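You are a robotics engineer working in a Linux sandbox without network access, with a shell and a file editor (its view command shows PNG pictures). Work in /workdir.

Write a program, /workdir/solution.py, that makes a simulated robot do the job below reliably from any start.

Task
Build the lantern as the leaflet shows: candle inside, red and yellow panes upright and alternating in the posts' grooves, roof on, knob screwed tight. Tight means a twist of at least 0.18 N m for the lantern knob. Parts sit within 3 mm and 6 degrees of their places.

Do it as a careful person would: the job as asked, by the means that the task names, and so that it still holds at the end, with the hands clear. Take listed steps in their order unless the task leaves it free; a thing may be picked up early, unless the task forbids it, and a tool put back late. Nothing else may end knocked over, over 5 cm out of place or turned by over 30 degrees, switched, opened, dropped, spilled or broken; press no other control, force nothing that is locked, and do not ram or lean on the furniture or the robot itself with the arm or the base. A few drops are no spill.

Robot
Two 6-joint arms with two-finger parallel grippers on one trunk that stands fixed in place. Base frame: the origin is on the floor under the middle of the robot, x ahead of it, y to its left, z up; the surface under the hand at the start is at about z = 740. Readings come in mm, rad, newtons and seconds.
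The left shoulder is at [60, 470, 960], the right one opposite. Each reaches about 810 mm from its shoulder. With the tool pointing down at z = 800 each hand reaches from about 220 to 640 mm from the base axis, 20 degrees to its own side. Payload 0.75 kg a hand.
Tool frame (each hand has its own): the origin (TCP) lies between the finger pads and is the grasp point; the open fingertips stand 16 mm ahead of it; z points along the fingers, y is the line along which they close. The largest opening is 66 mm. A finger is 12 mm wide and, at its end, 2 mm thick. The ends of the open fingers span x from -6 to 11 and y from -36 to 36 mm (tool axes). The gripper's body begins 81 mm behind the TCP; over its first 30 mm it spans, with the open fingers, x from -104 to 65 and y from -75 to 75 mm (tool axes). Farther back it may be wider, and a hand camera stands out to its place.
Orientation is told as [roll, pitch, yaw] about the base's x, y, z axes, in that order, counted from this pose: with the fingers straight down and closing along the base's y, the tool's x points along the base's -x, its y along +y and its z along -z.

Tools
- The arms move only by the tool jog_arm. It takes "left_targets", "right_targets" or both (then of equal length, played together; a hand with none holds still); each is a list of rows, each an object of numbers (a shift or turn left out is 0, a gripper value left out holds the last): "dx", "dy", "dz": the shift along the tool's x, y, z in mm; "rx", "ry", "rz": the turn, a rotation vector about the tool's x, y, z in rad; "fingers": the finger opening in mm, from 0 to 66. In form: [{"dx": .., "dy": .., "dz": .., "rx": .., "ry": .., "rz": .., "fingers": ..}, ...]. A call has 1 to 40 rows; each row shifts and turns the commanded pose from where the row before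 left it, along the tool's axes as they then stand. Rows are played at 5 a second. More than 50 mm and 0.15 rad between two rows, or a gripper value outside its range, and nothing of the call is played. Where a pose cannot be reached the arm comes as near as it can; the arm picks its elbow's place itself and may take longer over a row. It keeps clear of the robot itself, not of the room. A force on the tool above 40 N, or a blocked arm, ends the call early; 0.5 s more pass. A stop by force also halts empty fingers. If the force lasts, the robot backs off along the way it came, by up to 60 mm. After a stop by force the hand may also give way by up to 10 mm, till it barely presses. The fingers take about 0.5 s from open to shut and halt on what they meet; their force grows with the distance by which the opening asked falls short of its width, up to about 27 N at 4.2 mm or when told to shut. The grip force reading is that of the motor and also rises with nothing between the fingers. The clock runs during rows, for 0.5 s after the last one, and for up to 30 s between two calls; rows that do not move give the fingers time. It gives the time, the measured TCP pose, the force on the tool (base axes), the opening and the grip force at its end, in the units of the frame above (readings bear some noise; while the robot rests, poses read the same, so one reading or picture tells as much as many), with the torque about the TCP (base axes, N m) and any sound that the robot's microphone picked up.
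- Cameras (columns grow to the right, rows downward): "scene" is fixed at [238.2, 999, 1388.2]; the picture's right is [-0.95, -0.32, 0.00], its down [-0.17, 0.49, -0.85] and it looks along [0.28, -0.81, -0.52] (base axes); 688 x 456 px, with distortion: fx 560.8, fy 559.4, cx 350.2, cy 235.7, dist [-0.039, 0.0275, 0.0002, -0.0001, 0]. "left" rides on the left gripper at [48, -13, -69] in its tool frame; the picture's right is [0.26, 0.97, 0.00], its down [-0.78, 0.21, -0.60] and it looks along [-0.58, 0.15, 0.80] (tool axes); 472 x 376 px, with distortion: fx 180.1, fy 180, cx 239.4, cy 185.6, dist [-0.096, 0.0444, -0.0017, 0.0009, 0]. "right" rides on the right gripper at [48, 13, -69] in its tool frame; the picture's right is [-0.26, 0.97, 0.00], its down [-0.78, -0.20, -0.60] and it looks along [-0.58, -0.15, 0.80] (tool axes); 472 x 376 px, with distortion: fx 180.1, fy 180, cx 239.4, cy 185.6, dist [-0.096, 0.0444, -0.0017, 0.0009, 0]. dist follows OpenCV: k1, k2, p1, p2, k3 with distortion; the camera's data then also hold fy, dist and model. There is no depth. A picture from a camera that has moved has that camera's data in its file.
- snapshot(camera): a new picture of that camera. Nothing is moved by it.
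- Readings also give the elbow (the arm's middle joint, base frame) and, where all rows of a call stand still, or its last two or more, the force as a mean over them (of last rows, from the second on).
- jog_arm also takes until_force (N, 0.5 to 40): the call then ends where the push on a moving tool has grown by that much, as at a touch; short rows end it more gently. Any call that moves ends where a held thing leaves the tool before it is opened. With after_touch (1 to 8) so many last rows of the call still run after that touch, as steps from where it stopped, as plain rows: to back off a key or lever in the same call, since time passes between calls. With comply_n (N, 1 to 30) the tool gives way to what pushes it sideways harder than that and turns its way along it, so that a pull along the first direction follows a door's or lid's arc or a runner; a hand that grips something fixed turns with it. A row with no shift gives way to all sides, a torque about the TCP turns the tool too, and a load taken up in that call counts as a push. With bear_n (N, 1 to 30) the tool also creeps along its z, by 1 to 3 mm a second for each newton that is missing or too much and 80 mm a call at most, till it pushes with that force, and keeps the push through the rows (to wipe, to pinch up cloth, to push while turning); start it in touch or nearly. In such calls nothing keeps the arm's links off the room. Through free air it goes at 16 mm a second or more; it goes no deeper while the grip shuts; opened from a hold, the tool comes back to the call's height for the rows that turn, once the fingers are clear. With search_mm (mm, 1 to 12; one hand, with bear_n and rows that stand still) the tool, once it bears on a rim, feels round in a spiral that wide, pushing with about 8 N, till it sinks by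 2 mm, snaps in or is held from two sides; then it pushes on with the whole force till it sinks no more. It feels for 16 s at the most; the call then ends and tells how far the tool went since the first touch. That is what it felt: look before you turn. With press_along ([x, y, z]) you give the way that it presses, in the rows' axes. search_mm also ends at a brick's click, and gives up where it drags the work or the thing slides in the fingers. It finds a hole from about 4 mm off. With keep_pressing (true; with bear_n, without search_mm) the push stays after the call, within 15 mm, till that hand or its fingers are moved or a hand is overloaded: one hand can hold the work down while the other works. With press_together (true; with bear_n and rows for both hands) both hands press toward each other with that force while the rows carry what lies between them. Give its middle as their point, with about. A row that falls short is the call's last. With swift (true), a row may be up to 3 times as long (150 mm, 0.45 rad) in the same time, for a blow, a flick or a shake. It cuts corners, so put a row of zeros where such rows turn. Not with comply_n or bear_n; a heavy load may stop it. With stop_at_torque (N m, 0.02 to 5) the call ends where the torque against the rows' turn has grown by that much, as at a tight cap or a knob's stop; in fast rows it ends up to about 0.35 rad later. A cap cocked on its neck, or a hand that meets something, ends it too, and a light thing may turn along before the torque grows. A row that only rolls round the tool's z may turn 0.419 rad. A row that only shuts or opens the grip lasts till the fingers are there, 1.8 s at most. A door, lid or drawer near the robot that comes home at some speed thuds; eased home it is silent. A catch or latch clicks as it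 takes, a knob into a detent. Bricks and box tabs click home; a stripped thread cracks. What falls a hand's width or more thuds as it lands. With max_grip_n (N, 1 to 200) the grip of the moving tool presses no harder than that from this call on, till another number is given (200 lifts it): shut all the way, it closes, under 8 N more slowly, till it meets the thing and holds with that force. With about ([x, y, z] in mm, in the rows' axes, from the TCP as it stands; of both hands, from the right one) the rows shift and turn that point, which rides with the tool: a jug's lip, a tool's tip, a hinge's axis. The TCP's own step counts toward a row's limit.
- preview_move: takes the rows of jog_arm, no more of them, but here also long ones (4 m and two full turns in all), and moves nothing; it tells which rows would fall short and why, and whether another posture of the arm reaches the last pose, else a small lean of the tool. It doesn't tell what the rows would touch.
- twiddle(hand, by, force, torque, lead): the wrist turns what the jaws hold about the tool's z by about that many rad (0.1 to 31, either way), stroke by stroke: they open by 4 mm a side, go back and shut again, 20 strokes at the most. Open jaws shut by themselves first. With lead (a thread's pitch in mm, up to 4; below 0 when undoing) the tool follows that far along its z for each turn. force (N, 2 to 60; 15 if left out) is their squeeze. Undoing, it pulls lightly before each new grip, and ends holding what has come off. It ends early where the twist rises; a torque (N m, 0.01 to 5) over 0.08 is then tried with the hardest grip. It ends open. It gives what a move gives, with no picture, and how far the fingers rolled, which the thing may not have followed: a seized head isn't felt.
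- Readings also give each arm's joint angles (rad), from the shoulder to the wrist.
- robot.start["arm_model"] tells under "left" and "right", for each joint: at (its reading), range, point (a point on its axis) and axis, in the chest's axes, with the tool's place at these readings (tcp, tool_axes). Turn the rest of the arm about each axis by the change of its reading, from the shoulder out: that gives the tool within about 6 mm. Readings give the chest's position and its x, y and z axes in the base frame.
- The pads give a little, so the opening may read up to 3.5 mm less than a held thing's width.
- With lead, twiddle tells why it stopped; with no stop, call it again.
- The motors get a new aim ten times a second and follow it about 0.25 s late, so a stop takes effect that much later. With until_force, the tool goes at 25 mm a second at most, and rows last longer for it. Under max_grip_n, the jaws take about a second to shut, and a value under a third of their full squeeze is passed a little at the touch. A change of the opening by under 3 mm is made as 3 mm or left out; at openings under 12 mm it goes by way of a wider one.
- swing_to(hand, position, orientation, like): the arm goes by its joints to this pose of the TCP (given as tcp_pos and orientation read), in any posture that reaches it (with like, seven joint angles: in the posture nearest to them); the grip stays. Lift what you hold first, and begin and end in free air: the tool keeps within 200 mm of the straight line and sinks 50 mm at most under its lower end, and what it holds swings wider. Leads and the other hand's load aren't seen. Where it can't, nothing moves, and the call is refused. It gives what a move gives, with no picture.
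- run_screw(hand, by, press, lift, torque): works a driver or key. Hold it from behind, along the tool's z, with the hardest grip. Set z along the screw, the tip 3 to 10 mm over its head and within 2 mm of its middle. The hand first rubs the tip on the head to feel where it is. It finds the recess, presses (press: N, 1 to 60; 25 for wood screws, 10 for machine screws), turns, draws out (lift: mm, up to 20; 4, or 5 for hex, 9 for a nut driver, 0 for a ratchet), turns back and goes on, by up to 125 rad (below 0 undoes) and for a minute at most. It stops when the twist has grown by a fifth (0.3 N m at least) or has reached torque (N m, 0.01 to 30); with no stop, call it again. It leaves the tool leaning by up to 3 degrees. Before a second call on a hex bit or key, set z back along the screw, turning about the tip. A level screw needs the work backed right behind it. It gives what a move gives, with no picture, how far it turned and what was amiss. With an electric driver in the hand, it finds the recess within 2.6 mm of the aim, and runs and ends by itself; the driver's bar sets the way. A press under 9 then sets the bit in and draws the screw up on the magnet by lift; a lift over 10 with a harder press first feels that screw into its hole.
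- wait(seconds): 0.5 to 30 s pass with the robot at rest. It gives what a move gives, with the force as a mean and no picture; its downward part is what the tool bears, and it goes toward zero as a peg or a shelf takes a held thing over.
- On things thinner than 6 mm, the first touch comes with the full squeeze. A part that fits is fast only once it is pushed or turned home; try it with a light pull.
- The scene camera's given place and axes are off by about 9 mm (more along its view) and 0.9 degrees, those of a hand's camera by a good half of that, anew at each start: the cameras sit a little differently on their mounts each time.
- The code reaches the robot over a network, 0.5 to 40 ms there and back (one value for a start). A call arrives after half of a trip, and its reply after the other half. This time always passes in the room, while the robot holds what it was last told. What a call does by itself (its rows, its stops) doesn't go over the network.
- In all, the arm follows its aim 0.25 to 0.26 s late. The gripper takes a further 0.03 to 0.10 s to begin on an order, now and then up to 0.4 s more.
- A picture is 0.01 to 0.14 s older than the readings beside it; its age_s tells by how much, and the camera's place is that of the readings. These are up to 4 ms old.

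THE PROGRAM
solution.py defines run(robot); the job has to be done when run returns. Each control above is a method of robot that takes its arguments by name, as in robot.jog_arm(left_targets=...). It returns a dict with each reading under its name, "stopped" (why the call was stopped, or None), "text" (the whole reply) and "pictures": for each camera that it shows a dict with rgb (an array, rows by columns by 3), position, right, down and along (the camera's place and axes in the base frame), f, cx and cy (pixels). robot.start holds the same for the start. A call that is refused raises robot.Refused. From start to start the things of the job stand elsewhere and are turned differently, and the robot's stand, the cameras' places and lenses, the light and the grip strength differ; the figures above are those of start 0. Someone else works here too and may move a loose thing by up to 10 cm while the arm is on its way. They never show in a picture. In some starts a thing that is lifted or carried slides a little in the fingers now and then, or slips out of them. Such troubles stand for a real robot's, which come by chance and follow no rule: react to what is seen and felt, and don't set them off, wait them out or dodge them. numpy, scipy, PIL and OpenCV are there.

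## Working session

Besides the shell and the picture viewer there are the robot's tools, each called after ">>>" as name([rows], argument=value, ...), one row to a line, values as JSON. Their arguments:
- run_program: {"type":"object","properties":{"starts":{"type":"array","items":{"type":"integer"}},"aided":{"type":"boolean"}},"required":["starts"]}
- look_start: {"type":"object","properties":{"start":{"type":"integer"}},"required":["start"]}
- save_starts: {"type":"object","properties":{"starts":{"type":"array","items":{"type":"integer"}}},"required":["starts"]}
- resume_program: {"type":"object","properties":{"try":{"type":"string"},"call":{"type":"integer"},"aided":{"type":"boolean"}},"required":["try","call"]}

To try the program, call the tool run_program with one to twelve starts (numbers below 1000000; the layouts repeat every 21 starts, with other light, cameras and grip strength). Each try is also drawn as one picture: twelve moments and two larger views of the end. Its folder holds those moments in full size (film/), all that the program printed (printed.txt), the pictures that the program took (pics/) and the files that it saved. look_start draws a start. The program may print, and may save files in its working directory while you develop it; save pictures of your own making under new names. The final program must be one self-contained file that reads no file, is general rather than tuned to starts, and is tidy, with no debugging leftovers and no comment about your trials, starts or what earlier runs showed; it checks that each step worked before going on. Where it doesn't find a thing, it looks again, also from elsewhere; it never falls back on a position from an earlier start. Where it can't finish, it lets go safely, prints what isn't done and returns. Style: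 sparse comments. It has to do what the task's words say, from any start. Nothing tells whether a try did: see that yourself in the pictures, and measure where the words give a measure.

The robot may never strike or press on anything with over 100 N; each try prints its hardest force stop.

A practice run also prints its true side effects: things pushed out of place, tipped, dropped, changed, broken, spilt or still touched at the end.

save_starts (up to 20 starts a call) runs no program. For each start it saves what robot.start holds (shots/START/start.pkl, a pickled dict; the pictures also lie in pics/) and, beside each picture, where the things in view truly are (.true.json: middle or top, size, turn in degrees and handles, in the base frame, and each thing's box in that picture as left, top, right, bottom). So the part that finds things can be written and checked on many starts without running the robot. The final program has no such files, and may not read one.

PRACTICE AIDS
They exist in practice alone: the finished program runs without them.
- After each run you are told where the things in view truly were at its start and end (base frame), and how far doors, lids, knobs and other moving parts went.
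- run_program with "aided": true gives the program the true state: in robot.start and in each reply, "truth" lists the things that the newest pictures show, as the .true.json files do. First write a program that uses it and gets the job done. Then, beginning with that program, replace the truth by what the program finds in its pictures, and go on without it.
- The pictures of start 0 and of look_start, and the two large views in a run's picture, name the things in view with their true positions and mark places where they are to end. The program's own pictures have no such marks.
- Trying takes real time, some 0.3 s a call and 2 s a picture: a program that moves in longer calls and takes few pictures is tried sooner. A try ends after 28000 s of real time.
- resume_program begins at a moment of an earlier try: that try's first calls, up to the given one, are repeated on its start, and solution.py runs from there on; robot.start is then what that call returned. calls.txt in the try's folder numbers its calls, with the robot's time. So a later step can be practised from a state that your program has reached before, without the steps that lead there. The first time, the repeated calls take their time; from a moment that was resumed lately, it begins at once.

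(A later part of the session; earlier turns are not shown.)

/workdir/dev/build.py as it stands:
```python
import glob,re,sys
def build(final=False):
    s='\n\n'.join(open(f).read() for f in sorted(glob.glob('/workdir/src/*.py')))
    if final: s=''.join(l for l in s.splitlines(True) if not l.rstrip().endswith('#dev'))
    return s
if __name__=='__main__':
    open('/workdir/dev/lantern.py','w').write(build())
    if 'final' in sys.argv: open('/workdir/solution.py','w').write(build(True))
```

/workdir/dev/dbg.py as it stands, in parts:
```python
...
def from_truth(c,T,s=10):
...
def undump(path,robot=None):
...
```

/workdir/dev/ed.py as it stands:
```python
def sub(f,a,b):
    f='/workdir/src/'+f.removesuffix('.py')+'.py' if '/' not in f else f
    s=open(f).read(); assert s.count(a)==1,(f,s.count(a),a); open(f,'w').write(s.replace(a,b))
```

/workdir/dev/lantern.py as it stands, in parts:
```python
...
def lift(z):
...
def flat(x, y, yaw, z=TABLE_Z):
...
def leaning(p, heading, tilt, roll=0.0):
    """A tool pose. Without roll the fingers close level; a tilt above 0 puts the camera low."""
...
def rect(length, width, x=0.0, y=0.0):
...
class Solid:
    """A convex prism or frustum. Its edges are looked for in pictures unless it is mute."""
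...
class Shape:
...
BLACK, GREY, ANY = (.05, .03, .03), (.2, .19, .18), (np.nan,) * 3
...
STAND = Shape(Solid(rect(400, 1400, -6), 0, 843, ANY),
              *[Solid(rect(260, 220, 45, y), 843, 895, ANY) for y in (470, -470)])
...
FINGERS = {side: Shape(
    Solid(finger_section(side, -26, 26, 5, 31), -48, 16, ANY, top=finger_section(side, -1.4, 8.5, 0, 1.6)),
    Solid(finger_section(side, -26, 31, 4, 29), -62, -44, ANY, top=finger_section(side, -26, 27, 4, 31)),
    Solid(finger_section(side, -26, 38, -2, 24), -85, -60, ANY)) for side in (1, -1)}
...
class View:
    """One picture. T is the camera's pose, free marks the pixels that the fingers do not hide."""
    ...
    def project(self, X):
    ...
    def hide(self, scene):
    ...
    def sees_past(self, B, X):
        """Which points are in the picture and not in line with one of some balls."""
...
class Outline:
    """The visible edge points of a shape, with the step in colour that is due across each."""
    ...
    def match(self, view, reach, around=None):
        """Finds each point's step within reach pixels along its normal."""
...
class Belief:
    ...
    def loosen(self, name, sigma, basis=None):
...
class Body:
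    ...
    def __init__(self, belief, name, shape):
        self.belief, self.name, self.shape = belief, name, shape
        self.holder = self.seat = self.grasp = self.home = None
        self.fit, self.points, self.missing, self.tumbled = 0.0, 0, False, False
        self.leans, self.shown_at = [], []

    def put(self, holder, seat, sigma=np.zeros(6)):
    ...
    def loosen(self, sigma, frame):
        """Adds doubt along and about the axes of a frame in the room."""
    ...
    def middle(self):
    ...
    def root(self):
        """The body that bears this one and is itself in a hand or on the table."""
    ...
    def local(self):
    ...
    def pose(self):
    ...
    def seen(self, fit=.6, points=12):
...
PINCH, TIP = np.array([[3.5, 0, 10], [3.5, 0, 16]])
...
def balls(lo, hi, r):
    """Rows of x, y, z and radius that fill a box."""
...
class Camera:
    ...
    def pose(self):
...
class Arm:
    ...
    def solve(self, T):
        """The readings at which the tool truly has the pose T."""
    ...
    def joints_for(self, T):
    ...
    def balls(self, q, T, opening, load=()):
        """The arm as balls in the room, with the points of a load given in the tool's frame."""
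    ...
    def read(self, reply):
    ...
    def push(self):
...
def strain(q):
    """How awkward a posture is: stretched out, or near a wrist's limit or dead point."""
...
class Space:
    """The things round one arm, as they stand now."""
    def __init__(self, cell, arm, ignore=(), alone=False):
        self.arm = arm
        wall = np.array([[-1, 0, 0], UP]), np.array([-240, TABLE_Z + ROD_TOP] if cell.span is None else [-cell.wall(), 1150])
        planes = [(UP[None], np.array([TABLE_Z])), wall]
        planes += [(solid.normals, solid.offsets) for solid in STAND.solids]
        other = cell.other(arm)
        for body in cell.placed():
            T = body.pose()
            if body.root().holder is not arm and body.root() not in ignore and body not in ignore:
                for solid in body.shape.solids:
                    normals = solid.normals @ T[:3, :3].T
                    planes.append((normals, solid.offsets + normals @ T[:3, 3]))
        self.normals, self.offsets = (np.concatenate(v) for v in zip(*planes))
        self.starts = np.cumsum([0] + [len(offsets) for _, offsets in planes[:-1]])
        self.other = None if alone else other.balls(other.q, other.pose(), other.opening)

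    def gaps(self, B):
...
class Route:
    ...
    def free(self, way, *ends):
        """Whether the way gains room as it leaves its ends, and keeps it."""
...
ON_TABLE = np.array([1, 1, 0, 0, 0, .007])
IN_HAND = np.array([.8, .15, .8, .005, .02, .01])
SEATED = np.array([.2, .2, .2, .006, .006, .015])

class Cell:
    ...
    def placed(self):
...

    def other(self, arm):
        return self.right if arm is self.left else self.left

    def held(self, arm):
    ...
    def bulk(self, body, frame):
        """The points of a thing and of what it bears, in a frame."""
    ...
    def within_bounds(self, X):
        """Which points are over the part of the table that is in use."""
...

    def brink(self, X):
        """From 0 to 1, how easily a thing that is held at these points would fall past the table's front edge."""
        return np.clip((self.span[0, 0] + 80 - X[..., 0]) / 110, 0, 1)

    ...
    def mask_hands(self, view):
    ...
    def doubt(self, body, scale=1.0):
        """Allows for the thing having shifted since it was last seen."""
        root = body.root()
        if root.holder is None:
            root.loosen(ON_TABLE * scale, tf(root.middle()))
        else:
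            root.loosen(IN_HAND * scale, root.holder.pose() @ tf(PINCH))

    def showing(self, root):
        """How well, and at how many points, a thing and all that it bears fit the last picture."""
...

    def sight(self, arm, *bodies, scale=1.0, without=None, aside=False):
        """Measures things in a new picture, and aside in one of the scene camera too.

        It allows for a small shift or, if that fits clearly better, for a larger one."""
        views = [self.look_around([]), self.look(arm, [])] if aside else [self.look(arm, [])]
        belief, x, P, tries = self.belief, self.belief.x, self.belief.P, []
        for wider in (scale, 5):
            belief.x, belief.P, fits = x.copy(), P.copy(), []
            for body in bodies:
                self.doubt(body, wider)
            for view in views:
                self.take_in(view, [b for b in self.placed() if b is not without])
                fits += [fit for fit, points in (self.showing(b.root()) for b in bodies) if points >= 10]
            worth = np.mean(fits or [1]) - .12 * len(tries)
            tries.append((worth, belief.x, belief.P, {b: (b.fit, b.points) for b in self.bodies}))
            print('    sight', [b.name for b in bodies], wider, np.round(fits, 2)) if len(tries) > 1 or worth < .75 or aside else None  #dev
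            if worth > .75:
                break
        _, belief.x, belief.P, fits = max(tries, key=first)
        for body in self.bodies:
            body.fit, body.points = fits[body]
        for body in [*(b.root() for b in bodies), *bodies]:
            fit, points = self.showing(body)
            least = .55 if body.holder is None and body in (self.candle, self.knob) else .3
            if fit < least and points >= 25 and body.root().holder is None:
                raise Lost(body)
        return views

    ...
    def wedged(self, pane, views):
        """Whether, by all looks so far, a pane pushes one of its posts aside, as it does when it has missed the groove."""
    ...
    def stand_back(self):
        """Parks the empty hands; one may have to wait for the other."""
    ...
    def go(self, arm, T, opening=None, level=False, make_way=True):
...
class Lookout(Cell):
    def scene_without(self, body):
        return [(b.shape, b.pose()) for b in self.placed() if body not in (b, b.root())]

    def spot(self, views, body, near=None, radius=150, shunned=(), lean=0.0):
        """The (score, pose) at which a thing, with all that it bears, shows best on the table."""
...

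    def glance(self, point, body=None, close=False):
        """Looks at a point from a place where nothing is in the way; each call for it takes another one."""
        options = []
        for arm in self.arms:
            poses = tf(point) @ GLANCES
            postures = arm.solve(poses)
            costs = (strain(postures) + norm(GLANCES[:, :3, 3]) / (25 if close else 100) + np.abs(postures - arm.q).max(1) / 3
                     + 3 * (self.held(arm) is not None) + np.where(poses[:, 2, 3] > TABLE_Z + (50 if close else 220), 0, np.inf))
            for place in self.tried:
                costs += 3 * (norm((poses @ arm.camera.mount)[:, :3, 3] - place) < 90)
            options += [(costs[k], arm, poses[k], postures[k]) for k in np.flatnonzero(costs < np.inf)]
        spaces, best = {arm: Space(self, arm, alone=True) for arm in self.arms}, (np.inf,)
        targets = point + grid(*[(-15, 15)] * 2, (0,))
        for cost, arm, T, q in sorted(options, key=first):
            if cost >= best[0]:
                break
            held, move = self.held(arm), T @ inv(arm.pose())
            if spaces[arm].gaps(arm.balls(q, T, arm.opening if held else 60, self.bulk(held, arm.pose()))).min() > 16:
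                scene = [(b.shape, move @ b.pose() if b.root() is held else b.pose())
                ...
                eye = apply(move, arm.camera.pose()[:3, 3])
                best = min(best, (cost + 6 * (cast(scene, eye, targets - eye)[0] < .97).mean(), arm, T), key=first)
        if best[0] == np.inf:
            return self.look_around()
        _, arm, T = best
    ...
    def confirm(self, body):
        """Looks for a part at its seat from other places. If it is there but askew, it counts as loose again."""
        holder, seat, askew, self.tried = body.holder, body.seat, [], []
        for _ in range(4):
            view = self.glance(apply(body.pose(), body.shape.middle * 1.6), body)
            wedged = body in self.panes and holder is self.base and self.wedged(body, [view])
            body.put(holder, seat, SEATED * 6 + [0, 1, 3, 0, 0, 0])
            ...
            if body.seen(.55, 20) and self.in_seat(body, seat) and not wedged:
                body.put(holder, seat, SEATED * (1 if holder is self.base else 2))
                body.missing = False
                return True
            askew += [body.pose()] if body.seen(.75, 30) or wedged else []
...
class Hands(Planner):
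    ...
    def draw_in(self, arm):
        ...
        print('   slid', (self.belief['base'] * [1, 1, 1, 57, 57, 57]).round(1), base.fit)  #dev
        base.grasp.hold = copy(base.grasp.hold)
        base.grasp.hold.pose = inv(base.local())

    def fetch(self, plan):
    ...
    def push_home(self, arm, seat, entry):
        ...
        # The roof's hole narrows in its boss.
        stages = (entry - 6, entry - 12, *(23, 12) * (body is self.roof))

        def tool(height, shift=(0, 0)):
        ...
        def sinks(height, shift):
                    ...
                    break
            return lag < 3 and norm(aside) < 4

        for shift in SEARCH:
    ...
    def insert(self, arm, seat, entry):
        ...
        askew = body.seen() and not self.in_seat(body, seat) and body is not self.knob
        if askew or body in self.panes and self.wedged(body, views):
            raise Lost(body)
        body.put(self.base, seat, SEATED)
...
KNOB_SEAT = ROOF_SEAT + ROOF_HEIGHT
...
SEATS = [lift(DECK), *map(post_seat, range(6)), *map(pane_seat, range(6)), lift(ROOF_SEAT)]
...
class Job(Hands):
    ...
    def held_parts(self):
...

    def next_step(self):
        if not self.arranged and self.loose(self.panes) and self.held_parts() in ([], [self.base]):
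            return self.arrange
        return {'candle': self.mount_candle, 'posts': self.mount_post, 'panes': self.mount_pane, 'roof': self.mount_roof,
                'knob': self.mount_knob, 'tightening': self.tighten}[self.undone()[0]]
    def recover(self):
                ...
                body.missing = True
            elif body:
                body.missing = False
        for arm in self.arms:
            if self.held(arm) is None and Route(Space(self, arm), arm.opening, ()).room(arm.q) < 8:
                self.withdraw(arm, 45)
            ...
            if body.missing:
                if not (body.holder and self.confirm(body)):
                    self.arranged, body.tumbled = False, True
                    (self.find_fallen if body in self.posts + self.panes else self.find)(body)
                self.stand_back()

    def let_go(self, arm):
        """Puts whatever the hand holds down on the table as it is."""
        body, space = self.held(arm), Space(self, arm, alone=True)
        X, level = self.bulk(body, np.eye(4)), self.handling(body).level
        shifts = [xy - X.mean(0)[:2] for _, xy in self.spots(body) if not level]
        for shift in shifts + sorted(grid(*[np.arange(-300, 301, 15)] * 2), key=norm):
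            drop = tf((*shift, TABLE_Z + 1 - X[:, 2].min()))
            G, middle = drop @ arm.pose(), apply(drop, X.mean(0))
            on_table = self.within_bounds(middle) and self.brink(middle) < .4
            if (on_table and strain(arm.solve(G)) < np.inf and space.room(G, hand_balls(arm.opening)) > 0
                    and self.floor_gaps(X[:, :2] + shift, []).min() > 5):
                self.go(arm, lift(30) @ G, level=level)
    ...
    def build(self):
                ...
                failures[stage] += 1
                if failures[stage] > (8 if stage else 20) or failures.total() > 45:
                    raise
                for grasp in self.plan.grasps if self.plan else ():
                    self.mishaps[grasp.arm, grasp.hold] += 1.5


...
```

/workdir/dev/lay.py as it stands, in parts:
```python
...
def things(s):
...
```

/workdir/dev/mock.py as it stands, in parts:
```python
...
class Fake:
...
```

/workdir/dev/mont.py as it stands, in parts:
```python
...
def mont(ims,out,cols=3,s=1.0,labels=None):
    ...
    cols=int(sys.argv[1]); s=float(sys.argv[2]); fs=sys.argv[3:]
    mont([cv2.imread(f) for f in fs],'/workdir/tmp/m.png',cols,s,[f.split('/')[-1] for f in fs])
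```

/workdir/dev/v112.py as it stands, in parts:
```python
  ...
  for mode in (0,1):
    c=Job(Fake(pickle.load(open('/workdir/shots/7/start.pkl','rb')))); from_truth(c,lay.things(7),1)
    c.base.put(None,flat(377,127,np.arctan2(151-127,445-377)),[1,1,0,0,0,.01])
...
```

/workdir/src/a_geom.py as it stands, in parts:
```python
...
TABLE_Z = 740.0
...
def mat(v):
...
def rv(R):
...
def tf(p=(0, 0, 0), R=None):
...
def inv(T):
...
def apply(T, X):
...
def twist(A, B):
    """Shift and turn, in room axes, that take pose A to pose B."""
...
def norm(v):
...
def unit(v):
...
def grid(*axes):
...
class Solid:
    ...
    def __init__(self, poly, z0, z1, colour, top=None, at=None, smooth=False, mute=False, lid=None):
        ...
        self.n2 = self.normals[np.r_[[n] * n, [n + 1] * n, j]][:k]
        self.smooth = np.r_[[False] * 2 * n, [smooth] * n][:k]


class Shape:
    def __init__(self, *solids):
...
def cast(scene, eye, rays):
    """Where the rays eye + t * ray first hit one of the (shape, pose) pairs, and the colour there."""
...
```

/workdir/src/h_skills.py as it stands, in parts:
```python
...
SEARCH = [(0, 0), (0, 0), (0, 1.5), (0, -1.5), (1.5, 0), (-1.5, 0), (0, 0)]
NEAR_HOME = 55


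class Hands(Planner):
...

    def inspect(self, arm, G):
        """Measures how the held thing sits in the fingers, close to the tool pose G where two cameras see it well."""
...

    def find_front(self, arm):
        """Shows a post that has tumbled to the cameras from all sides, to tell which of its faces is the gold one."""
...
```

```bash
cd /workdir && cat > dev/stat2.py <<'E'
import glob,re,numpy as np,collections,sys
np.set_printoptions(precision=2,suppress=True,linewidth=200)
fs=[f for f in sorted(glob.glob('runs/*/out.txt')) if int(f[5:8])>=int(sys.argv[1])]
R=collections.defaultdict(list); W=collections.Counter()
for f in fs:
    L=open(f).read().splitlines(); last=None
    for i,l in enumerate(L):
        if l.startswith('   insp'):
            w=L[i-1]; k=w.split("'")[1].split()[0]; fit=[float(x) for x in w.split('[')[2].split(']')[0].split()]
            d=[float(x) for x in l.split('[')[1].split(']')[0].split()]
            if f[5:-8]=='053_start36' and i>160: continue
            R[k].append((f[5:-8],fit,d,' 5 ' in w))
        if l.startswith('    watch'):
            for n,a,b in re.findall(r"'(\w+)[ \d]*:([\d.]+)/(\d+)'",l):
                if float(a)<.3 and int(b)>=25: W[f[5:-8],n]+=1
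for k,v in R.items():
    two=np.array([x[1] for x in v if len(x[1])==2]); print(k,len(v),len(two),np.percentile(two,[3,10,25,50],axis=0).T, np.percentile(np.abs([x[2] for x in v]),[50,90,97],axis=0))
    for x in v:
        if max(abs(x[2][0]),abs(x[2][2]))>3 or abs(x[2][4])>2.5: print('  ',x)
print(W)
E
python3 dev/stat2.py 37
```

```text
post 186 185 [[0.65 0.78 0.94 1.  ]
 [0.56 0.65 0.75 0.83]] [[0.6  0.6  0.7  0.3  0.4  0.4 ]
 [1.3  1.5  2.85 1.   0.9  1.2 ]
 [2.14 3.34 8.57 1.9  1.2  2.  ]]
   ('037_start49', [0.92, 0.92], [0.3, 0.1, -5.7, 1.0, -0.0, -0.1], False)
   ('043_start46', [0.68, 0.91], [-1.7, 2.2, -4.4, 1.3, 1.2, -2.0], False)
   ('043_start46', [0.95, 1.0], [0.2, -1.2, -7.9, -0.8, -0.1, 0.3], False)
   ('043_start63', [0.95, 0.78], [0.2, -1.1, -4.7, -0.9, -0.2, 0.4], False)
   ('043_start63', [0.95, 0.69], [-2.7, 0.2, -9.4, 0.8, 1.7, -1.2], False)
   ('043_start69', [0.85, 0.84], [1.1, -1.2, -4.6, -0.2, -0.5, -0.1], False)
   ('043_start70', [1.0, 0.83], [-0.2, 0.1, -11.5, 0.4, 0.1, 1.3], True)
   ('043_start70', [1.0, 0.67], [0.5, -0.1, -3.3, 0.5, -0.3, 0.8], False)
   ('043_start70', [0.95, 0.73], [0.9, 2.0, -6.5, 1.9, -0.5, 1.4], False)
   ('043_start70', [0.95, 0.81], [1.2, 2.5, -13.1, 0.9, -0.7, 1.3], False)
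   ('043_start70', [1.0, 0.89], [1.6, 7.1, -13.7, 3.7, -0.9, 1.2], False)
   ('048_start59', [0.61, 0.45], [-0.5, 0.7, -6.5, 1.2, 0.5, -0.5], True)
   ('048_start59', [0.79, 0.77], [-0.1, 0.4, -6.8, -1.2, -0.0, 0.2], True)
   ('048_start97', [0.79, 0.58], [-3.2, 0.9, 1.8, 0.8, 2.3, 0.3], True)
   ('048_start97', [1.0, 0.69], [-5.3, 1.4, 1.8, 1.1, 3.5, 0.2], False)
   ('048_start97', [1.0, 0.75], [-0.0, -0.0, -3.8, -0.9, 0.2, 1.0], False)
   ('053_start34', [1.0, 1.0], [3.1, 1.1, 0.0, 0.7, -2.0, 0.3], False)
   ('053_start38', [1.0, 0.5], [-0.6, 1.3, -12.2, 1.1, 0.5, -1.3], True)
   ('053_start38', [1.0, 0.56], [-0.3, 0.0, -15.0, -0.0, 0.2, -2.0], False)
   ('053_start41', [1.0, 1.0], [-2.6, 0.6, 3.8, 1.3, 2.6, -0.6], False)
   ('053_start83', [1.0, 0.84], [-0.7, -0.7, -3.9, -0.2, 0.9, 0.5], False)
pane 196 178 [[0.28 0.61 0.84 0.97]
 [0.57 0.65 0.81 0.9 ]] [[ 1.1   0.2   1.    0.1   0.7   0.2 ]
 [20.35  0.85  7.3   0.4  15.85  0.8 ]
 [72.65  1.7  13.69  1.   47.83  1.36]]
   ('037_start48', [0.67, 0.4], [6.2, -0.0, 1.2, -0.1, -3.6, -0.6], True)
   ('037_start48', [0.17, 0.81], [6.1, 0.1, 1.7, -0.1, -3.0, -0.8], True)
   ('037_start48', [0.38, 0.74], [6.0, 1.0, 2.1, 0.4, -2.9, -0.9], True)
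   ('037_start48', [0.18, 0.68], [6.3, 2.1, 2.8, 1.0, -2.5, -1.2], True)
   ('037_start48', [0.19, 0.72], [0.4, 2.5, 5.2, 1.4, 0.8, -0.7], True)
   ('037_start48', [0.63, 0.6], [0.3, 2.5, 5.2, 1.4, 0.9, -0.7], True)
   ('037_start48', [0.63, 0.53], [0.2, 2.2, 3.6, 1.5, 0.6, 0.1], True)
   ('037_start48', [0.38, 0.83], [-3.7, 2.2, 3.1, 1.5, 2.7, -0.3], True)
   ('037_start48', [0.61, 0.75], [-13.0, 0.8, -17.2, -0.9, 7.4, -0.6], True)
   ('037_start49', [1.0, 0.53], [0.6, 0.4, -9.7, 0.2, -1.0, 0.3], True)
   ('037_start50', [0.33, 0.93], [3.8, -0.0, -0.3, -0.2, -1.7, -0.1], True)
   ('037_start50', [0.28, 0.85], [3.8, -0.1, -0.1, -0.4, -1.4, -0.2], True)
   ('037_start50', [0.84, 0.8], [-3.3, -0.2, 0.8, -0.4, 1.9, -0.2], False)
   ('037_start50', [0.88, 0.84], [3.4, 0.6, 6.8, 0.3, -1.6, 0.4], True)
   ('037_start72', [0.8], [7.1, 0.1, -3.0, 0.3, -3.5, 0.7], False)
   ('037_start72', [0.69, 0.95], [5.6, 0.2, -0.9, 0.2, -1.6, 0.2], False)
   ('037_start72', [0.94], [-12.5, 0.4, -1.3, 0.2, 8.0, 0.3], True)
   ('037_start72', [0.99, 0.87], [-24.7, -0.0, 4.3, 0.2, 16.0, 0.0], True)
   ('043_start46', [0.57, 0.91], [-1.4, 0.1, -8.9, 0.2, 3.7, -0.1], True)
   ('043_start46', [0.99, 0.83], [3.9, -0.1, -1.4, -0.0, -3.2, 0.0], False)
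   ('043_start63', [0.99, 0.99], [-3.3, 0.1, -2.1, 0.2, 1.2, 0.5], False)
   ('043_start63', [1.0], [-7.8, -0.2, 0.8, -0.1, 4.0, 0.1], False)
   ('043_start69', [0.29, 0.73], [6.9, 0.2, -2.3, -0.1, -3.5, -1.3], True)
   ('043_start69', [0.29, 0.77], [6.7, 0.3, -3.3, -0.1, -3.2, -1.3], True)
   ('043_start69', [0.35, 0.73], [-1.6, 0.3, -3.2, -0.1, 1.2, -0.7], True)
   ('043_start69', [0.54, 0.66], [3.6, 0.4, -0.5, 0.3, -2.5, -0.2], True)
   ('043_start70', [0.98, 0.7], [0.3, -1.2, -7.6, -0.0, 5.8, -1.9], True)
   ('043_start70', [0.85, 0.79], [-1.0, -1.0, -8.6, -0.0, 6.6, -1.8], False)
   ('043_start70', [0.84, 0.81], [-4.0, -0.9, -8.3, 0.1, 8.2, -1.8], False)
   ('043_start70', [0.9, 0.77], [-5.2, -0.9, -7.8, 0.0, 8.9, -1.7], False)
   ('043_start70', [0.8, 0.87], [-11.0, -0.8, -9.6, 0.2, 11.8, -1.3], False)
   ('043_start70', [0.87, 0.9], [-18.1, -0.5, -9.5, 0.2, 15.7, -0.3], False)
   ('043_start70', [0.92, 0.9], [-22.6, -0.6, -9.2, 0.0, 18.2, 0.1], False)
   ('043_start70', [1.0, 0.83], [-27.4, -0.2, -8.3, 0.1, 20.9, -0.0], False)
   ('043_start70', [1.0, 0.87], [-31.9, -0.4, -7.3, -0.0, 23.5, -0.1], False)
   ('043_start70', [1.0, 0.91], [-33.9, -0.3, -6.3, 0.0, 24.7, -0.2], False)
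   ('043_start70', [1.0, 0.85], [-39.2, -0.2, -4.4, 0.1, 27.6, -0.1], False)
   ('043_start70', [1.0, 0.9], [-44.6, -0.1, -1.7, 0.1, 30.9, -0.1], False)
   ('043_start70', [1.0, 0.93], [-48.6, -0.2, 0.6, 0.0, 33.5, -0.1], False)
   ('043_start70', [1.0, 0.91], [-56.8, -0.1, 0.9, 0.2, 37.4, -0.2], False)
   ('043_start70', [0.99, 0.91], [-61.9, -0.5, 4.0, -0.0, 40.4, -0.0], False)
   ('043_start70', [0.97, 0.81], [-64.0, -0.6, 5.6, -0.1, 41.8, -0.1], False)
   ('043_start70', [1.0, 0.82], [-66.8, -0.3, 7.3, -0.1, 43.8, -0.1], False)
   ('043_start70', [1.0, 0.83], [-70.2, -0.3, 9.5, -0.1, 46.1, -0.1], False)
   ('043_start70', [0.97, 0.78], [-72.3, -0.3, 11.6, -0.1, 47.6, -0.2], False)
   ('043_start70', [1.0, 0.73], [-74.6, -0.1, 13.4, 0.0, 49.1, -0.3], False)
   ('043_start70', [1.0, 0.71], [-76.2, -0.8, 15.3, -0.3, 50.0, -0.5], False)
   ('043_start70', [1.0, 0.59], [-77.6, -0.6, 17.0, -0.2, 51.0, -0.6], False)
   ('043_start70', [1.0, 0.61], [-79.6, -0.3, 18.8, -0.0, 52.2, -0.8], False)
   ('043_start70', [1.0, 0.57], [-80.5, -0.2, 20.2, 0.0, 53.1, -0.9], False)
   ('043_start70', [0.96, 0.65], [-90.6, 0.1, 26.5, -0.0, 60.5, -0.1], True)
   ('043_start93', [1.0, 0.74], [-5.1, 0.1, -2.4, 0.1, 3.4, 1.8], False)
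   ('043_start93', [0.85], [-2.9, 0.0, -0.5, 0.0, 2.7, -0.8], False)
   ('043_start93', [0.83], [-4.2, 0.0, -0.5, 0.0, 3.5, -0.8], False)
   ('043_start93', [0.98], [-13.1, 0.1, -0.3, 0.1, 8.4, -0.2], False)
   ('048_start59', [1.0, 0.9], [-3.2, -0.2, 1.2, -0.2, 1.1, 0.2], False)
   ('048_start59', [1.0, 0.86], [-2.1, 0.1, -3.9, 0.2, 2.5, 0.5], False)
   ('051_start62', [0.98, 0.86], [13.2, 0.4, -0.5, 0.3, -6.6, 0.2], False)
   ('051_start62', [0.96, 0.65], [-12.4, 0.7, -3.3, 0.8, 9.1, 1.1], True)
   ('051_start62', [0.92, 0.83], [-0.8, -1.4, -5.1, -1.0, -0.8, 1.1], False)
   ('051_start91', [1.0, 0.74], [-4.8, -0.6, -5.1, -0.3, 2.3, -0.4], False)
   ('051_start91', [1.0, 0.58], [5.0, -1.1, -2.1, -0.4, -2.4, -1.7], True)
   ('053_start34', [0.92, 0.72], [-0.3, -0.5, 4.3, -0.3, 1.5, -0.3], False)
   ('053_start36', [0.8, 0.99], [-5.0, -0.5, -6.7, 0.1, 0.5, -0.4], True)
   ('053_start38', [1.0, 0.93], [-3.3, 0.4, -1.0, 0.3, 1.9, 0.3], False)
   ('053_start41', [0.99, 0.94], [3.9, -1.4, 4.2, -0.6, -2.5, -0.2], False)
   ('053_start85', [0.98, 0.96], [-0.5, -0.1, -3.6, -0.1, 0.5, 0.4], False)
Counter({('038_start51', 'base'): 14, ('038_start72', 'base'): 13, ('038_start49', 'base'): 10, ('037_start72', 'base'): 9, ('053_start36', 'post'): 4, ('043_start70', 'post'): 3, ('037_start50', 'base'): 2, ('037_start54', 'base'): 2})
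```

```bash
cd /workdir && cat > dev/stat3.py <<'E'
import glob,re,numpy as np,sys,os,pickle,cv2
sys.path.insert(0,'dev')
from dbg import *
from mont import mont
ims=[];lab=[]
for f in [f for f in sorted(glob.glob('runs/*/out.txt')) if int(f[5:8])>=int(sys.argv[1])]:
    d=f[:-8]; L=open(f).read().splitlines()
    ev=[(L[i-1]) for i,l in enumerate(L) if l.startswith('   insp')] if 0 else [l for i,l in enumerate(L) if l.startswith('    sight') and ('shown' in L[i-1])]
    both=sorted(n[-14:-10] for n in glob.glob(d+'/ov/*_scene.jpg') if os.path.exists(n.replace('scene','left')))
    k=0; n_run=0
    for n in both:
        try: c,(arm,b,kw)=undump(f'{d}/ck/s{int(n)-1}.pkl')
        except Exception as e: continue
        if len(b)!=1 or not kw.get('aside') or k>=len(ev): continue
        e=ev[k]; k+=1; b=b[0]
        fit=[float(x) for x in e.split('[')[2].split(']')[0].split()]
        if b.name[:4]!='pane' or (len(fit)==2 and fit[0]>float(sys.argv[2])) or n_run>=2: continue
        v=c.overview; v.T=c.scene.pose(); u=(v.project(b.middle())*3).astype(int)
        a=cv2.copyMakeBorder(cv2.imread(f'{d}/ov/{n}_scene.jpg'),200,200,200,200,0); u=np.clip(u,0,[2000,1360])
        ims.append(a[u[1]+50:u[1]+350,u[0]+75:u[0]+325]); lab.append(f'{d[5:8]}_{d[14:]} {n} {fit}'); n_run+=1
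print(len(ims)); mont(ims[-21:],'tmp/m.png',7,1,lab[-21:])
E
python3 dev/stat3.py 37 .6
```

```text
5
```

View /workdir/tmp/m.png

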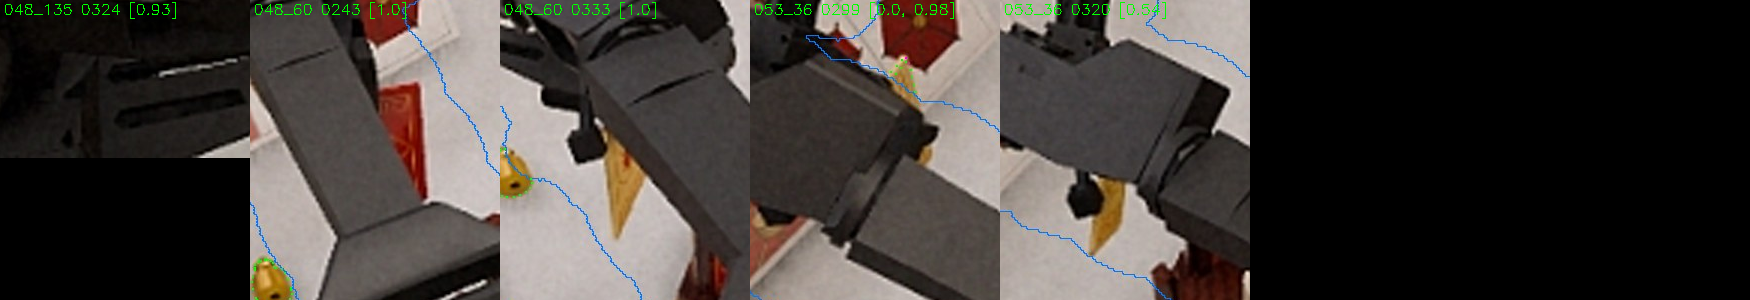

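```bash
cd /workdir/dev && cp -r ../src ../tmp/src_052 && python3 - <<'E'
from ed import sub
# bevels
sub('a_geom',"""        self.smooth = np.r_[[False] * 2 * n, [smooth] * n][:k]
""","""        self.smooth = np.r_[[False] * 2 * n, [smooth] * n][:k]
        # Beyond a sharp edge, the planes of the faces alone would underrate a distance.
        self.bounds = np.vstack([self.normals, unit(self.n1 + self.n2)[(self.n1 * self.n2).sum(1) < -.5]])
""")
sub('e_space',"""                    normals = solid.normals @ T[:3, :3].T
                    planes.append((normals, solid.offsets + normals @ T[:3, 3]))
""","""                    normals = solid.bounds @ T[:3, :3].T
                    planes.append((normals, (apply(T, solid.corners) @ normals.T).max(0)))
""")
# doubt / sight
sub('f_cell',"""            root.loosen(IN_HAND * scale, root.holder.pose() @ tf(PINCH))""",
"""            root.loosen(IN_HAND * np.minimum(scale, SLIDING), root.holder.pose() @ tf(PINCH))""")
sub('f_cell',"""IN_HAND = np.array([.8, .15, .8, .005, .02, .01])
""","""IN_HAND, SLIDING = np.array([[.8, .15, .8, .005, .02, .01], [5, 2, 5, 2, 5, 2]])
""")
sub('f_cell',"""                fits += [fit for fit, points in (self.showing(b.root()) for b in bodies) if points >= 10]
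            worth = np.mean(fits or [1]) - .12 * len(tries)
""","""                fits += [(fit, min(points, 40)) for fit, points in (self.showing(b.root()) for b in bodies) if points >= 10]
            fits, weights = zip(*fits or [(1, 1)])
            worth = np.average(fits, weights=weights) - .12 * len(tries)
""")
sub('f_cell',"""    def brink(self, X):""","""    def over_table(self, eye, X):
        \"\"\"Which points have the table behind them as seen from an eye.\"\"\"
        rays = X - eye
        return self.within_bounds(X + rays * (TABLE_Z - X[..., 2:]) / np.minimum(rays[..., 2:], -1e-3))

    def brink(self, X):""")
sub('f_cell',"""    def sight(self, arm,""","""    def bears_out(self, view, body, least):
        view.T = view.camera.pose()
        outline = Outline(view, body.shape, body.pose(), self.scene_without(body))
        if len(outline) < 15:
            return False
        outline.match(view, 1.5)
        print('    bears', view.camera.name, len(outline), round(outline.fit(view, body.pose()), 2))  #dev
        return outline.fit(view, body.pose()) > least

    def sight(self, arm,""")
sub('f_find',"""    def scene_without(self, body):
        return [(b.shape, b.pose()) for b in self.placed() if body not in (b, b.root())]

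""","")
sub('f_cell',"""    def other(self, arm):""","""    def scene_without(self, body):
        return [(b.shape, b.pose()) for b in self.placed() if body not in (b, b.root())]

    def other(self, arm):""")
s=open('../src/h_skills.py').read()
a=s.index('    def inspect('); b=s.index('    def find_front(')
s=s[:a]+'''    def display(self, arm, G):
        """A tool pose close to G at which the hand's camera and the scene camera both see the held thing well."""
        body, space, best = self.held(arm), Space(self, arm), (np.inf, G)
        scene, load = self.scene_without(body) + [(STAND, np.eye(4))], self.bulk(body, arm.pose())
        around = apply(body.local(), body.shape.corners[:, None] + grid(*[(-9, 9)] * 3)).reshape(-1, 3)
        changes = DISPLAYS if body in self.panes else DISPLAYS[~DISPLAYS[:, 3:].any(1)]
        poses = np.tile(G, (len(changes), 1, 1))
        poses[:, :3, :3], poses[:, :3, 3] = mat(changes[:, 3:]) @ G[:3, :3], changes[:, :3] + G[:3, 3]
        places, postures = poses[:, :3, 3], arm.solve(poses)
        X = around[::len(around) // 50 | 1] @ poses[:, :3, :3].swapaxes(1, 2) + places[:, None]
        eyes, far = (poses @ arm.camera.mount)[:, None, :3, 3], self.overview.T[:3, 3]
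        costs = (norm(changes / [250, 250, 250, 1.5, 1.5, 2]) + .6 * self.brink(places) + np.where(strain(postures) < 4, 0, np.inf)
                 + .5 * sum(norm(places - place) < 75 for place in body.shown_at)
                 + 1.5 * (2 - self.over_table(eyes, X).mean(1) - self.over_table(far, X).mean(1))
                 + 4 * np.maximum(.6 - np.abs((unit(places - far) * poses[:, :3, 1]).sum(1)), 0) * (body in self.panes))
        for k in takewhile(lambda k: costs[k] < best[0], np.argsort(costs)[:3000]):
            B = arm.balls(postures[k], poses[k], arm.opening, load)
            cost = costs[k] + 5 * max(.8 - self.overview.sees_past(np.vstack([B[B[:, 3] > 0], space.other]), X[k]).mean(), 0)
            if cost < best[0] and space.gaps(B).min() > 15:
                for weight, eye in ((6, eyes[k, 0]), (2, far)):
                    cost += weight * (cast(scene, eye, X[k] - eye)[0] < 1e8).mean()
                best = min(best, (cost, poses[k]), key=first)
        body.shown_at.append(best[1][:3, 3])
        print('    shown', body.name, (best[1] - G)[:3, 3].round(), rv((best[1] @ inv(G))[:3, :3]).round(1), round(best[0], 1))  #dev
        return best[1]

    def inspect(self, arm, G):
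        """Measures how the held thing sits in the fingers."""
        body = self.held(arm)
        for _ in range(3):
            self.go(arm, self.display(arm, G))
            views = self.sight(arm, body, scale=min(len(body.shown_at), 2), aside=True)
            if self.bears_out(views[0], body, .7) and self.bears_out(views[1], body, .5):
                break
        return views

'''+s[b:]
s=s.replace("NEAR_HOME = 55\n","NEAR_HOME = 55\nDISPLAYS = grid(*[np.arange(-250, 251, 50)] * 2, (-100, -50, 0, 60), *[(0, -.6, .6)] * 2, (0, -.7, .7, -1.4, 1.4))\n")
open('../src/h_skills.py','w').write(s)
E
grep -n "^def mat" -A3 ../src/a_geom.py; grep -n "overview" ../src/*.py | cut -c1-140; python3 build.py
cat > m15.py <<'E'
from mock import *
import glob
def ev(d):
    out=[]
    for n in sorted(n[-14:-10] for n in glob.glob(d+'/ov/*_scene.jpg') if os.path.exists(n.replace('scene','left'))):
        try: c,(arm,b,kw)=undump(f'{d}/ck/s{int(n)+2}.pkl')
        except Exception as e: continue
        b=c.held(arm)
        if b not in c.panes or not kw.get('without') or len(b.shown_at)>1: continue
        b.shown_at=[]; t0=time.process_time(); o=io.StringIO()
        with contextlib.redirect_stdout(o): T=c.display(arm,arm.pose())
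        t=time.process_time()-t0; r=norm(twist(T,arm.pose())[3:]); arm.q=arm.solve(T)
        v=c.overview; v.T=c.scene.pose(); v.free[:]=True; v.camera=c.scene; c.mask_hands(v)
        out.append(f'{o.getvalue().split()[-1]}/{len(Outline(v,b.shape,b.pose(),c.scene_without(b)))}/r{r:.1f}/{t:.0f}s')
    print(d[14:],*out,flush=True)
from multiprocessing import Pool
with Pool(2) as p: p.map(ev,sorted(glob.glob('/workdir/runs/048_*')+glob.glob('/workdir/runs/05[13]_*')),1)
E
python3 m15.py
```

```text
52:def mat(v):
53-    return cv2.Rodrigues(np.array(v, float))[0]
54-
55-
../src/f_cell.py:14:        self.overview = View(robot.start['pictures']['scene'])
../src/f_cell.py:15:        self.scene = Camera(self.belief, 'scene', None, self.overview.told, [7, 7, 12, .014, .014, .014])
../src/h_skills.py:160:        eyes, far = (poses @ arm.camera.mount)[:, None, :3, 3], self.overview.T[:3, 3]
../src/h_skills.py:167:            cost = costs[k] + 5 * max(.8 - self.overview.sees_past(np.vstack([B[B[:, 3] > 0], space.other]), X[k]).memultiprocessing.pool.RemoteTraceback: 
"""
Traceback (most recent call last):
  File "/workdir/dev/m15.py", line 11, in ev
    with contextlib.redirect_stdout(o): T=c.display(arm,arm.pose())
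                                          ~~~~~~~~~^^^^^^^^^^^^^^^^
  File "/workdir/dev/lantern.py", line 2067, in display
    poses[:, :3, :3], poses[:, :3, 3] = mat(changes[:, 3:]) @ G[:3, :3], changes[:, :3] + G[:3, 3]
                                        ~~~^^^^^^^^^^^^^^^^
  File "/workdir/dev/lantern.py", line 53, in mat
    return cv2.Rodrigues(np.array(v, float))[0]
           ~~~~~~~~~~~~~^^^^^^^^^^^^^^^^^^^^
cv2.error: OpenCV(4.12.0) /io/opencv/modules/calib3d/src/calibration_base.cpp:131: error: (-2:Unspecified error) in function 'void cv::Rodrigues(cv::InputArray, cv::OutputArray, cv::OutputArray)'
> Input matrix must be 1x3 or 3x1 for a rotation vector, or 3x3 for a rotation matrix:
>     '((srcSz == Size(3, 1) || srcSz == Size(1, 3)) && srccn == 1) || (srcSz == Size(1, 1) && srccn == 3) || (srcSz == Size(3, 3) && srccn == 1)'
> where
>     'srcSz' is [3 x 21780]

"""

The above exception was the direct cause of the following exception:

Traceback (most recent call last):
  File "/workdir/dev/m15.py", line 17, in <module>
    with Pool(2) as p: p.map(ev,sorted(glob.glob('/workdir/runs/048_*')+glob.glob('/workdir/runs/05[13]_*')),1)
                       ~~~~~^^^^^^^^^^^^^^^^^^^^^^^^^^^^^^^^^^^^^^^^^^^^^^^^^^^^^^^^^^^^^^^^^^^^^^^^^^^^^^^^^^^
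cv2.error: OpenCV(4.12.0) /io/opencv/modules/calib3d/src/calibration_base.cpp:131: error: (-2:Unspecified error) in function 'void cv::Rodrigues(cv::InputArray, cv::OutputArray, cv::OutputArray)'
> Input matrix must be 1x3 or 3x1 for a rotation vector, or 3x3 for a rotation matrix:
>     '((srcSz == Size(3, 1) || srcSz == Size(1, 3)) && srccn == 1) || (srcSz == Size(1, 1) && srccn == 3) || (srcSz == Size(3, 3) && srccn == 1)'
> where
>     'srcSz' is [3 x 21780]
```

```bash
cd /workdir/dev && python3 - <<'E'
from ed import sub
sub('h_skills',"""        poses[:, :3, :3], poses[:, :3, 3] = mat(changes[:, 3:]) @ G[:3, :3], changes[:, :3] + G[:3, 3]
""","""        poses[:, :3, :3] = Rotation.from_rotvec(changes[:, 3:]).as_matrix() @ G[:3, :3]
        poses[:, :3, 3] += changes[:, :3]
""")
E
python3 build.py; python3 m15.py 2>&1 | tail -20
```

```text
048_start58 1.4/54/r0.9/1s 1.5/69/r1.4/1s 1.4/67/r0.9/2s 1.5/48/r1.4/1s 1.1/69/r0.0/1s 1.1/64/r0.0/0s
048_start135 1.8/105/r0.9/1s 2.2/83/r1.1/1s 2.0/92/r1.5/1s 1.7/55/r0.9/1s 2.2/74/r1.1/1s 1.8/88/r0.8/1s
048_start60 1.4/62/r1.1/1s 1.6/45/r0.8/1s 1.5/81/r0.9/1s 1.3/64/r1.5/1s 1.7/76/r1.5/1s 1.1/35/r0.6/1s
048_start59 1.4/54/r0.9/1s 1.7/29/r0.0/1s 1.6/46/r1.5/2s 1.6/57/r0.9/1s 1.8/35/r1.1/1s 1.3/48/r0.0/1s
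048_start97 1.5/80/r0.9/1s
048_start61 1.2/125/r0.6/1s 1.5/74/r1.6/2s 1.3/75/r0.7/1s 1.7/72/r1.5/1s 0.8/82/r0.7/0s 1.4/84/r0.7/1s
051_start62 1.7/54/r1.6/1s 1.6/53/r0.7/1s 1.6/60/r1.6/1s 2.0/57/r0.8/1s 1.4/43/r0.0/0s 2.0/73/r1.6/1s
053_start34 1.3/58/r1.1/1s 1.4/72/r0.7/1s
051_start91 1.5/79/r1.5/2s 1.8/80/r1.6/1s 1.5/74/r0.9/1s 1.4/78/r1.5/1s 1.3/77/r0.9/1s
053_start36 1.5/59/r0.9/1s 1.6/63/r1.5/2s 1.0/42/r0.0/0s 1.9/49/r1.5/1s 1.8/93/r0.6/1s 1.6/91/r1.1/1s
053_start41 1.9/67/r1.6/1s 1.7/50/r0.7/1s 1.7/60/r1.6/1s 2.0/73/r0.9/1s 1.5/45/r0.0/0s 1.9/71/r1.6/1s
053_start38 0.9/54/r0.6/1s 1.4/44/r0.9/2s 1.0/50/r0.9/1s 1.2/34/r0.6/1s 2.0/47/r0.8/2s 2.0/48/r0.9/3s
053_start83 1.3/63/r0.6/1s 1.1/82/r0.7/0s 1.6/59/r1.6/1s 1.4/88/r0.7/0s 1.7/60/r1.4/1s 1.5/58/r0.7/0s
053_start85 1.4/47/r1.1/1s 0.8/52/r0.0/0s 1.4/101/r0.6/1s 1.4/79/r0.7/1s 1.3/61/r0.6/1s
```

```bash
cd /workdir/dev && python3 - <<'E'
from ed import sub
# viewpoints for confirm
sub('f_find',"""    def glance(self, point, body=None, close=False):
        \"\"\"Looks at a point from a place where nothing is in the way; each call for it takes another one.\"\"\"
""","""    def foresight(self, body):
        \"\"\"A function that tells how many edge points of a part an open hand would see from a pose, against known colours.\"\"\"
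        (x0, y0), (x1, y1) = self.span + [[-25, -150], [90, 200]]
        table = Solid(rect(x1 - x0, y1 - y0, (x0 + x1) / 2, (y0 + y1) / 2), TABLE_Z - 2, TABLE_Z - 1, (1, 1, 1))
        scene = self.scene_without(body) + [(Shape(table, Solid(rect(1e5, 1e5), 0, 1, ANY)), np.eye(4))]
        views = {arm: View(self.robot.start['pictures'][arm.name]) for arm in self.arms}
        for arm, view in views.items():
            view.T = arm.camera.mount
            view.hide([(FINGERS[side], tf((0, side * 30, 0))) for side in (1, -1)])

        def points(arm, T):
            views[arm].T = T @ arm.camera.mount
            return len(Outline(views[arm], body.shape, body.pose(), scene))

        return points

    def glance(self, point, body=None, close=False, points=None):
        \"\"\"Looks at a point from a place where nothing is in the way; each call for it takes another one.\"\"\"
""")
sub('f_find',"""                best = min(best, (cost + 6 * (cast(scene, eye, targets - eye)[0] < .97).mean(), arm, T), key=first)
""","""                cost += 6 * (cast(scene, eye, targets - eye)[0] < .97).mean()
                if points and cost < best[0]:
                    cost += max(60 - points(arm, T), 0) / 7
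                best = min(best, (cost, arm, T), key=first)
""")
sub('f_find',"""        holder, seat, askew, self.tried = body.holder, body.seat, [], []
        for _ in range(4):
            view = self.glance(apply(body.pose(), body.shape.middle * 1.6), body)
""","""        holder, seat, askew, self.tried = body.holder, body.seat, [], body.seen_from
        for _ in range(5):
            view = self.glance(apply(body.pose(), body.shape.middle * 1.6), body, points=self.foresight(body))
""")
sub('f_find',"""                body.put(holder, seat, SEATED * (1 if holder is self.base else 2))
                body.missing = False
""","""                body.put(holder, seat, SEATED * (1 if holder is self.base else 2))
                body.missing, body.seen_from = False, []
""")
sub('c_vision',"self.leans, self.shown_at = [], []","self.leans, self.shown_at, self.seen_from = [], [], []")
# recover
sub('i_job',"""            elif body:
                body.missing = False
""","""            elif body:
                body.missing = False
                self.note_hold(body)
""")
sub('i_job',"""                if not (body.holder and self.confirm(body)):
                    self.arranged, body.tumbled = False, True
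                    (self.find_fallen if body in self.posts + self.panes else self.find)(body)
                self.stand_back()
""","""                if not (body.holder and self.confirm(body)):
                    self.search(body)
                self.stand_back()

    def search(self, body):
        \"\"\"Looks for a thing all over the table. If it is not there, its seat is looked at again next time.\"\"\"
        holder, seat = body.holder, body.seat
        self.arranged, body.tumbled = False, True
        try:
            (self.find_fallen if body in self.posts + self.panes else self.find)(body)
        except Trouble:
            if holder:
                body.put(holder, seat)
                body.tumbled = False
            raise
""")
sub('h_skills',"""        base.grasp.hold = copy(base.grasp.hold)
        base.grasp.hold.pose = inv(base.local())
""","""        self.note_hold(base)

    def note_hold(self, body):
        \"\"\"Lets later plans reckon with how a thing really sits in the fingers.\"\"\"
        body.grasp.hold = copy(body.grasp.hold)
        body.grasp.hold.pose = inv(body.local())
""")
# start over with a held part
sub('i_job',"""    def next_step(self):
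""","""    def next_step(self):
        if any(self.mishaps[body.grasp] > (3 if body in self.posts + self.panes else 1) for body in self.held_parts()):
            return self.bring_within_reach
""")
sub('i_job',"""                if failures[stage] > (8 if stage else 20) or failures.total() > 45:
                    raise
                for grasp in self.plan.grasps if self.plan else ():
                    self.mishaps[grasp.arm, grasp.hold] += 1.5
""","""                if failures[stage] > (12 if stage else 20) or failures.total() > 55:
                    raise
                self.mishaps.update(body.grasp for body in self.held_parts())
                for grasp in self.plan.grasps if self.plan and self.plan.body.holder is not self.base else ():
                    self.mishaps[grasp.arm, grasp.hold] += 1.5
""")
# panes
sub('h_skills',"""        stages = (entry - 6, entry - 12, *(23, 12) * (body is self.roof))
""","""        stages = (entry - 6, entry - 12, *(23, 12) * (body is self.roof), *[entry - 26] * (body in self.panes))
""")
sub('h_skills',"""            return lag < 3 and norm(aside) < 4
""","""            return lag < 3 and norm(aside) < 4 and not (body in self.panes and arm.push() > 6.5)
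""")
sub('h_skills',"""        if askew or body in self.panes and self.wedged(body, views):
""","""        if askew or body in self.panes and (not body.seen() or self.wedged(body, views)):
""")
E
python3 build.py; grep -n "def search" lantern.py; grep -h "Fz=" /workdir/runs/0[45]*/out.txt | grep "over" | sed 's/.*Fz=\([-0-9.]*\).*/\1/' | python3 -c "
import sys,numpy as np; a=np.array([float(x) for x in sys.stdin]); print(len(a),np.percentile(a,[0,1,50,99,99.7,100]))"
```

```text
527:def search(parts, spread, effort=1.0):
2521:    def search(self, body):
635 [-3.6    -2.066   2.5     4.1     4.3098  5.8   ]
```

```bash
cd /workdir/dev && python3 - <<'E'
from ed import sub
sub('i_job',"self.search(body)","self.hunt(body)"); sub('i_job',"def search(self, body)","def hunt(self, body)")
sub('i_job',"if holder or self.mishaps[body] % 2 == 0:","if holder or body is self.base or self.mishaps[body] % 2 == 0:")
E
python3 build.py; cat > m16.py <<'E'
from mock import *
c=Job(Fake(pickle.load(open('/workdir/shots/7/start.pkl','rb')))); from_truth(c,lay.things(7),1)
for a in c.arms: a.q=a.joints_for(leaning((330,a.side*520,1050),0,0))
c.base.put(None,flat(377,127,np.arctan2(151-127,445-377)))
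def test(b):
    c.tried=[]; out=[]
    for _ in range(3):
        t0=time.process_time(); f=c.foresight(b); q=[a.q for a in c.arms]
        got=[]; Job.look=lambda c,a,*x,**k:got.append(a)
        c.glance(apply(b.pose(),b.shape.middle*1.6),b,points=f); a=got[0]
        out.append(f'{a.name[0]}{f(a,a.pose())} d{norm(a.camera.pose()[:3,3]-b.middle()):.0f} {time.process_time()-t0:.0f}s')
    print(b.name,out)
test(c.posts[0]); test(c.panes[1])
for p,seat in zip([c.candle,*c.posts],SEATS): p.put(c.base,seat,SEATED)
for b in [c.candle,*c.posts]: test(b)
for p,seat in zip([c.candle,*c.posts,*c.panes],SEATS): p.put(c.base,seat,SEATED)
for b in c.panes: test(b)
c.roof.put(c.base,SEATS[-1]); test(c.roof); c.knob.put(c.base,lift(KNOB_SEAT+5)); test(c.knob)
E
python3 m16.py
```

```text
post 0 ['l62 d227 0s', 'l61 d236 0s', 'l59 d236 0s']
pane 1 ['r70 d294 0s', 'l80 d288 0s', 'r62 d294 0s']
candle ['l87 d284 0s', 'l76 d287 0s', 'l74 d300 0s']
post 0 ['l63 d227 0s', 'l72 d291 0s', 'l101 d285 0s']
post 1 ['l61 d236 0s', 'l76 d307 0s', 'r67 d293 0s']
post 2 ['r60 d284 0s', 'l51 d285 1s', 'l50 d285 2s']
post 3 ['r58 d293 1s', 'r64 d351 1s', 'l58 d301 1s']
post 4 ['l63 d227 0s', 'l71 d291 0s', 'l106 d285 0s']
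post 5 ['l61 d236 0s', 'l75 d307 0s', 'l76 d307 0s']
pane 0 ['l69 d230 0s', 'l61 d234 0s', 'l60 d235 0s']
pane 1 ['l62 d230 0s', 'l59 d230 0s', 'l62 d230 0s']
pane 2 ['l69 d230 0s', 'l60 d235 0s', 'l56 d225 0s']
pane 3 ['l69 d230 0s', 'l63 d230 0s', 'l55 d240 0s']
pane 4 ['l74 d231 0s', 'l57 d239 0s', 'l56 d239 0s']
pane 5 ['l69 d230 0s', 'l63 d230 0s', 'l69 d230 0s']
roof ['l252 d169 0s', 'l264 d166 0s', 'l243 d170 0s']
knob ['l66 d164 0s', 'l62 d169 0s', 'l60 d170 0s']
```

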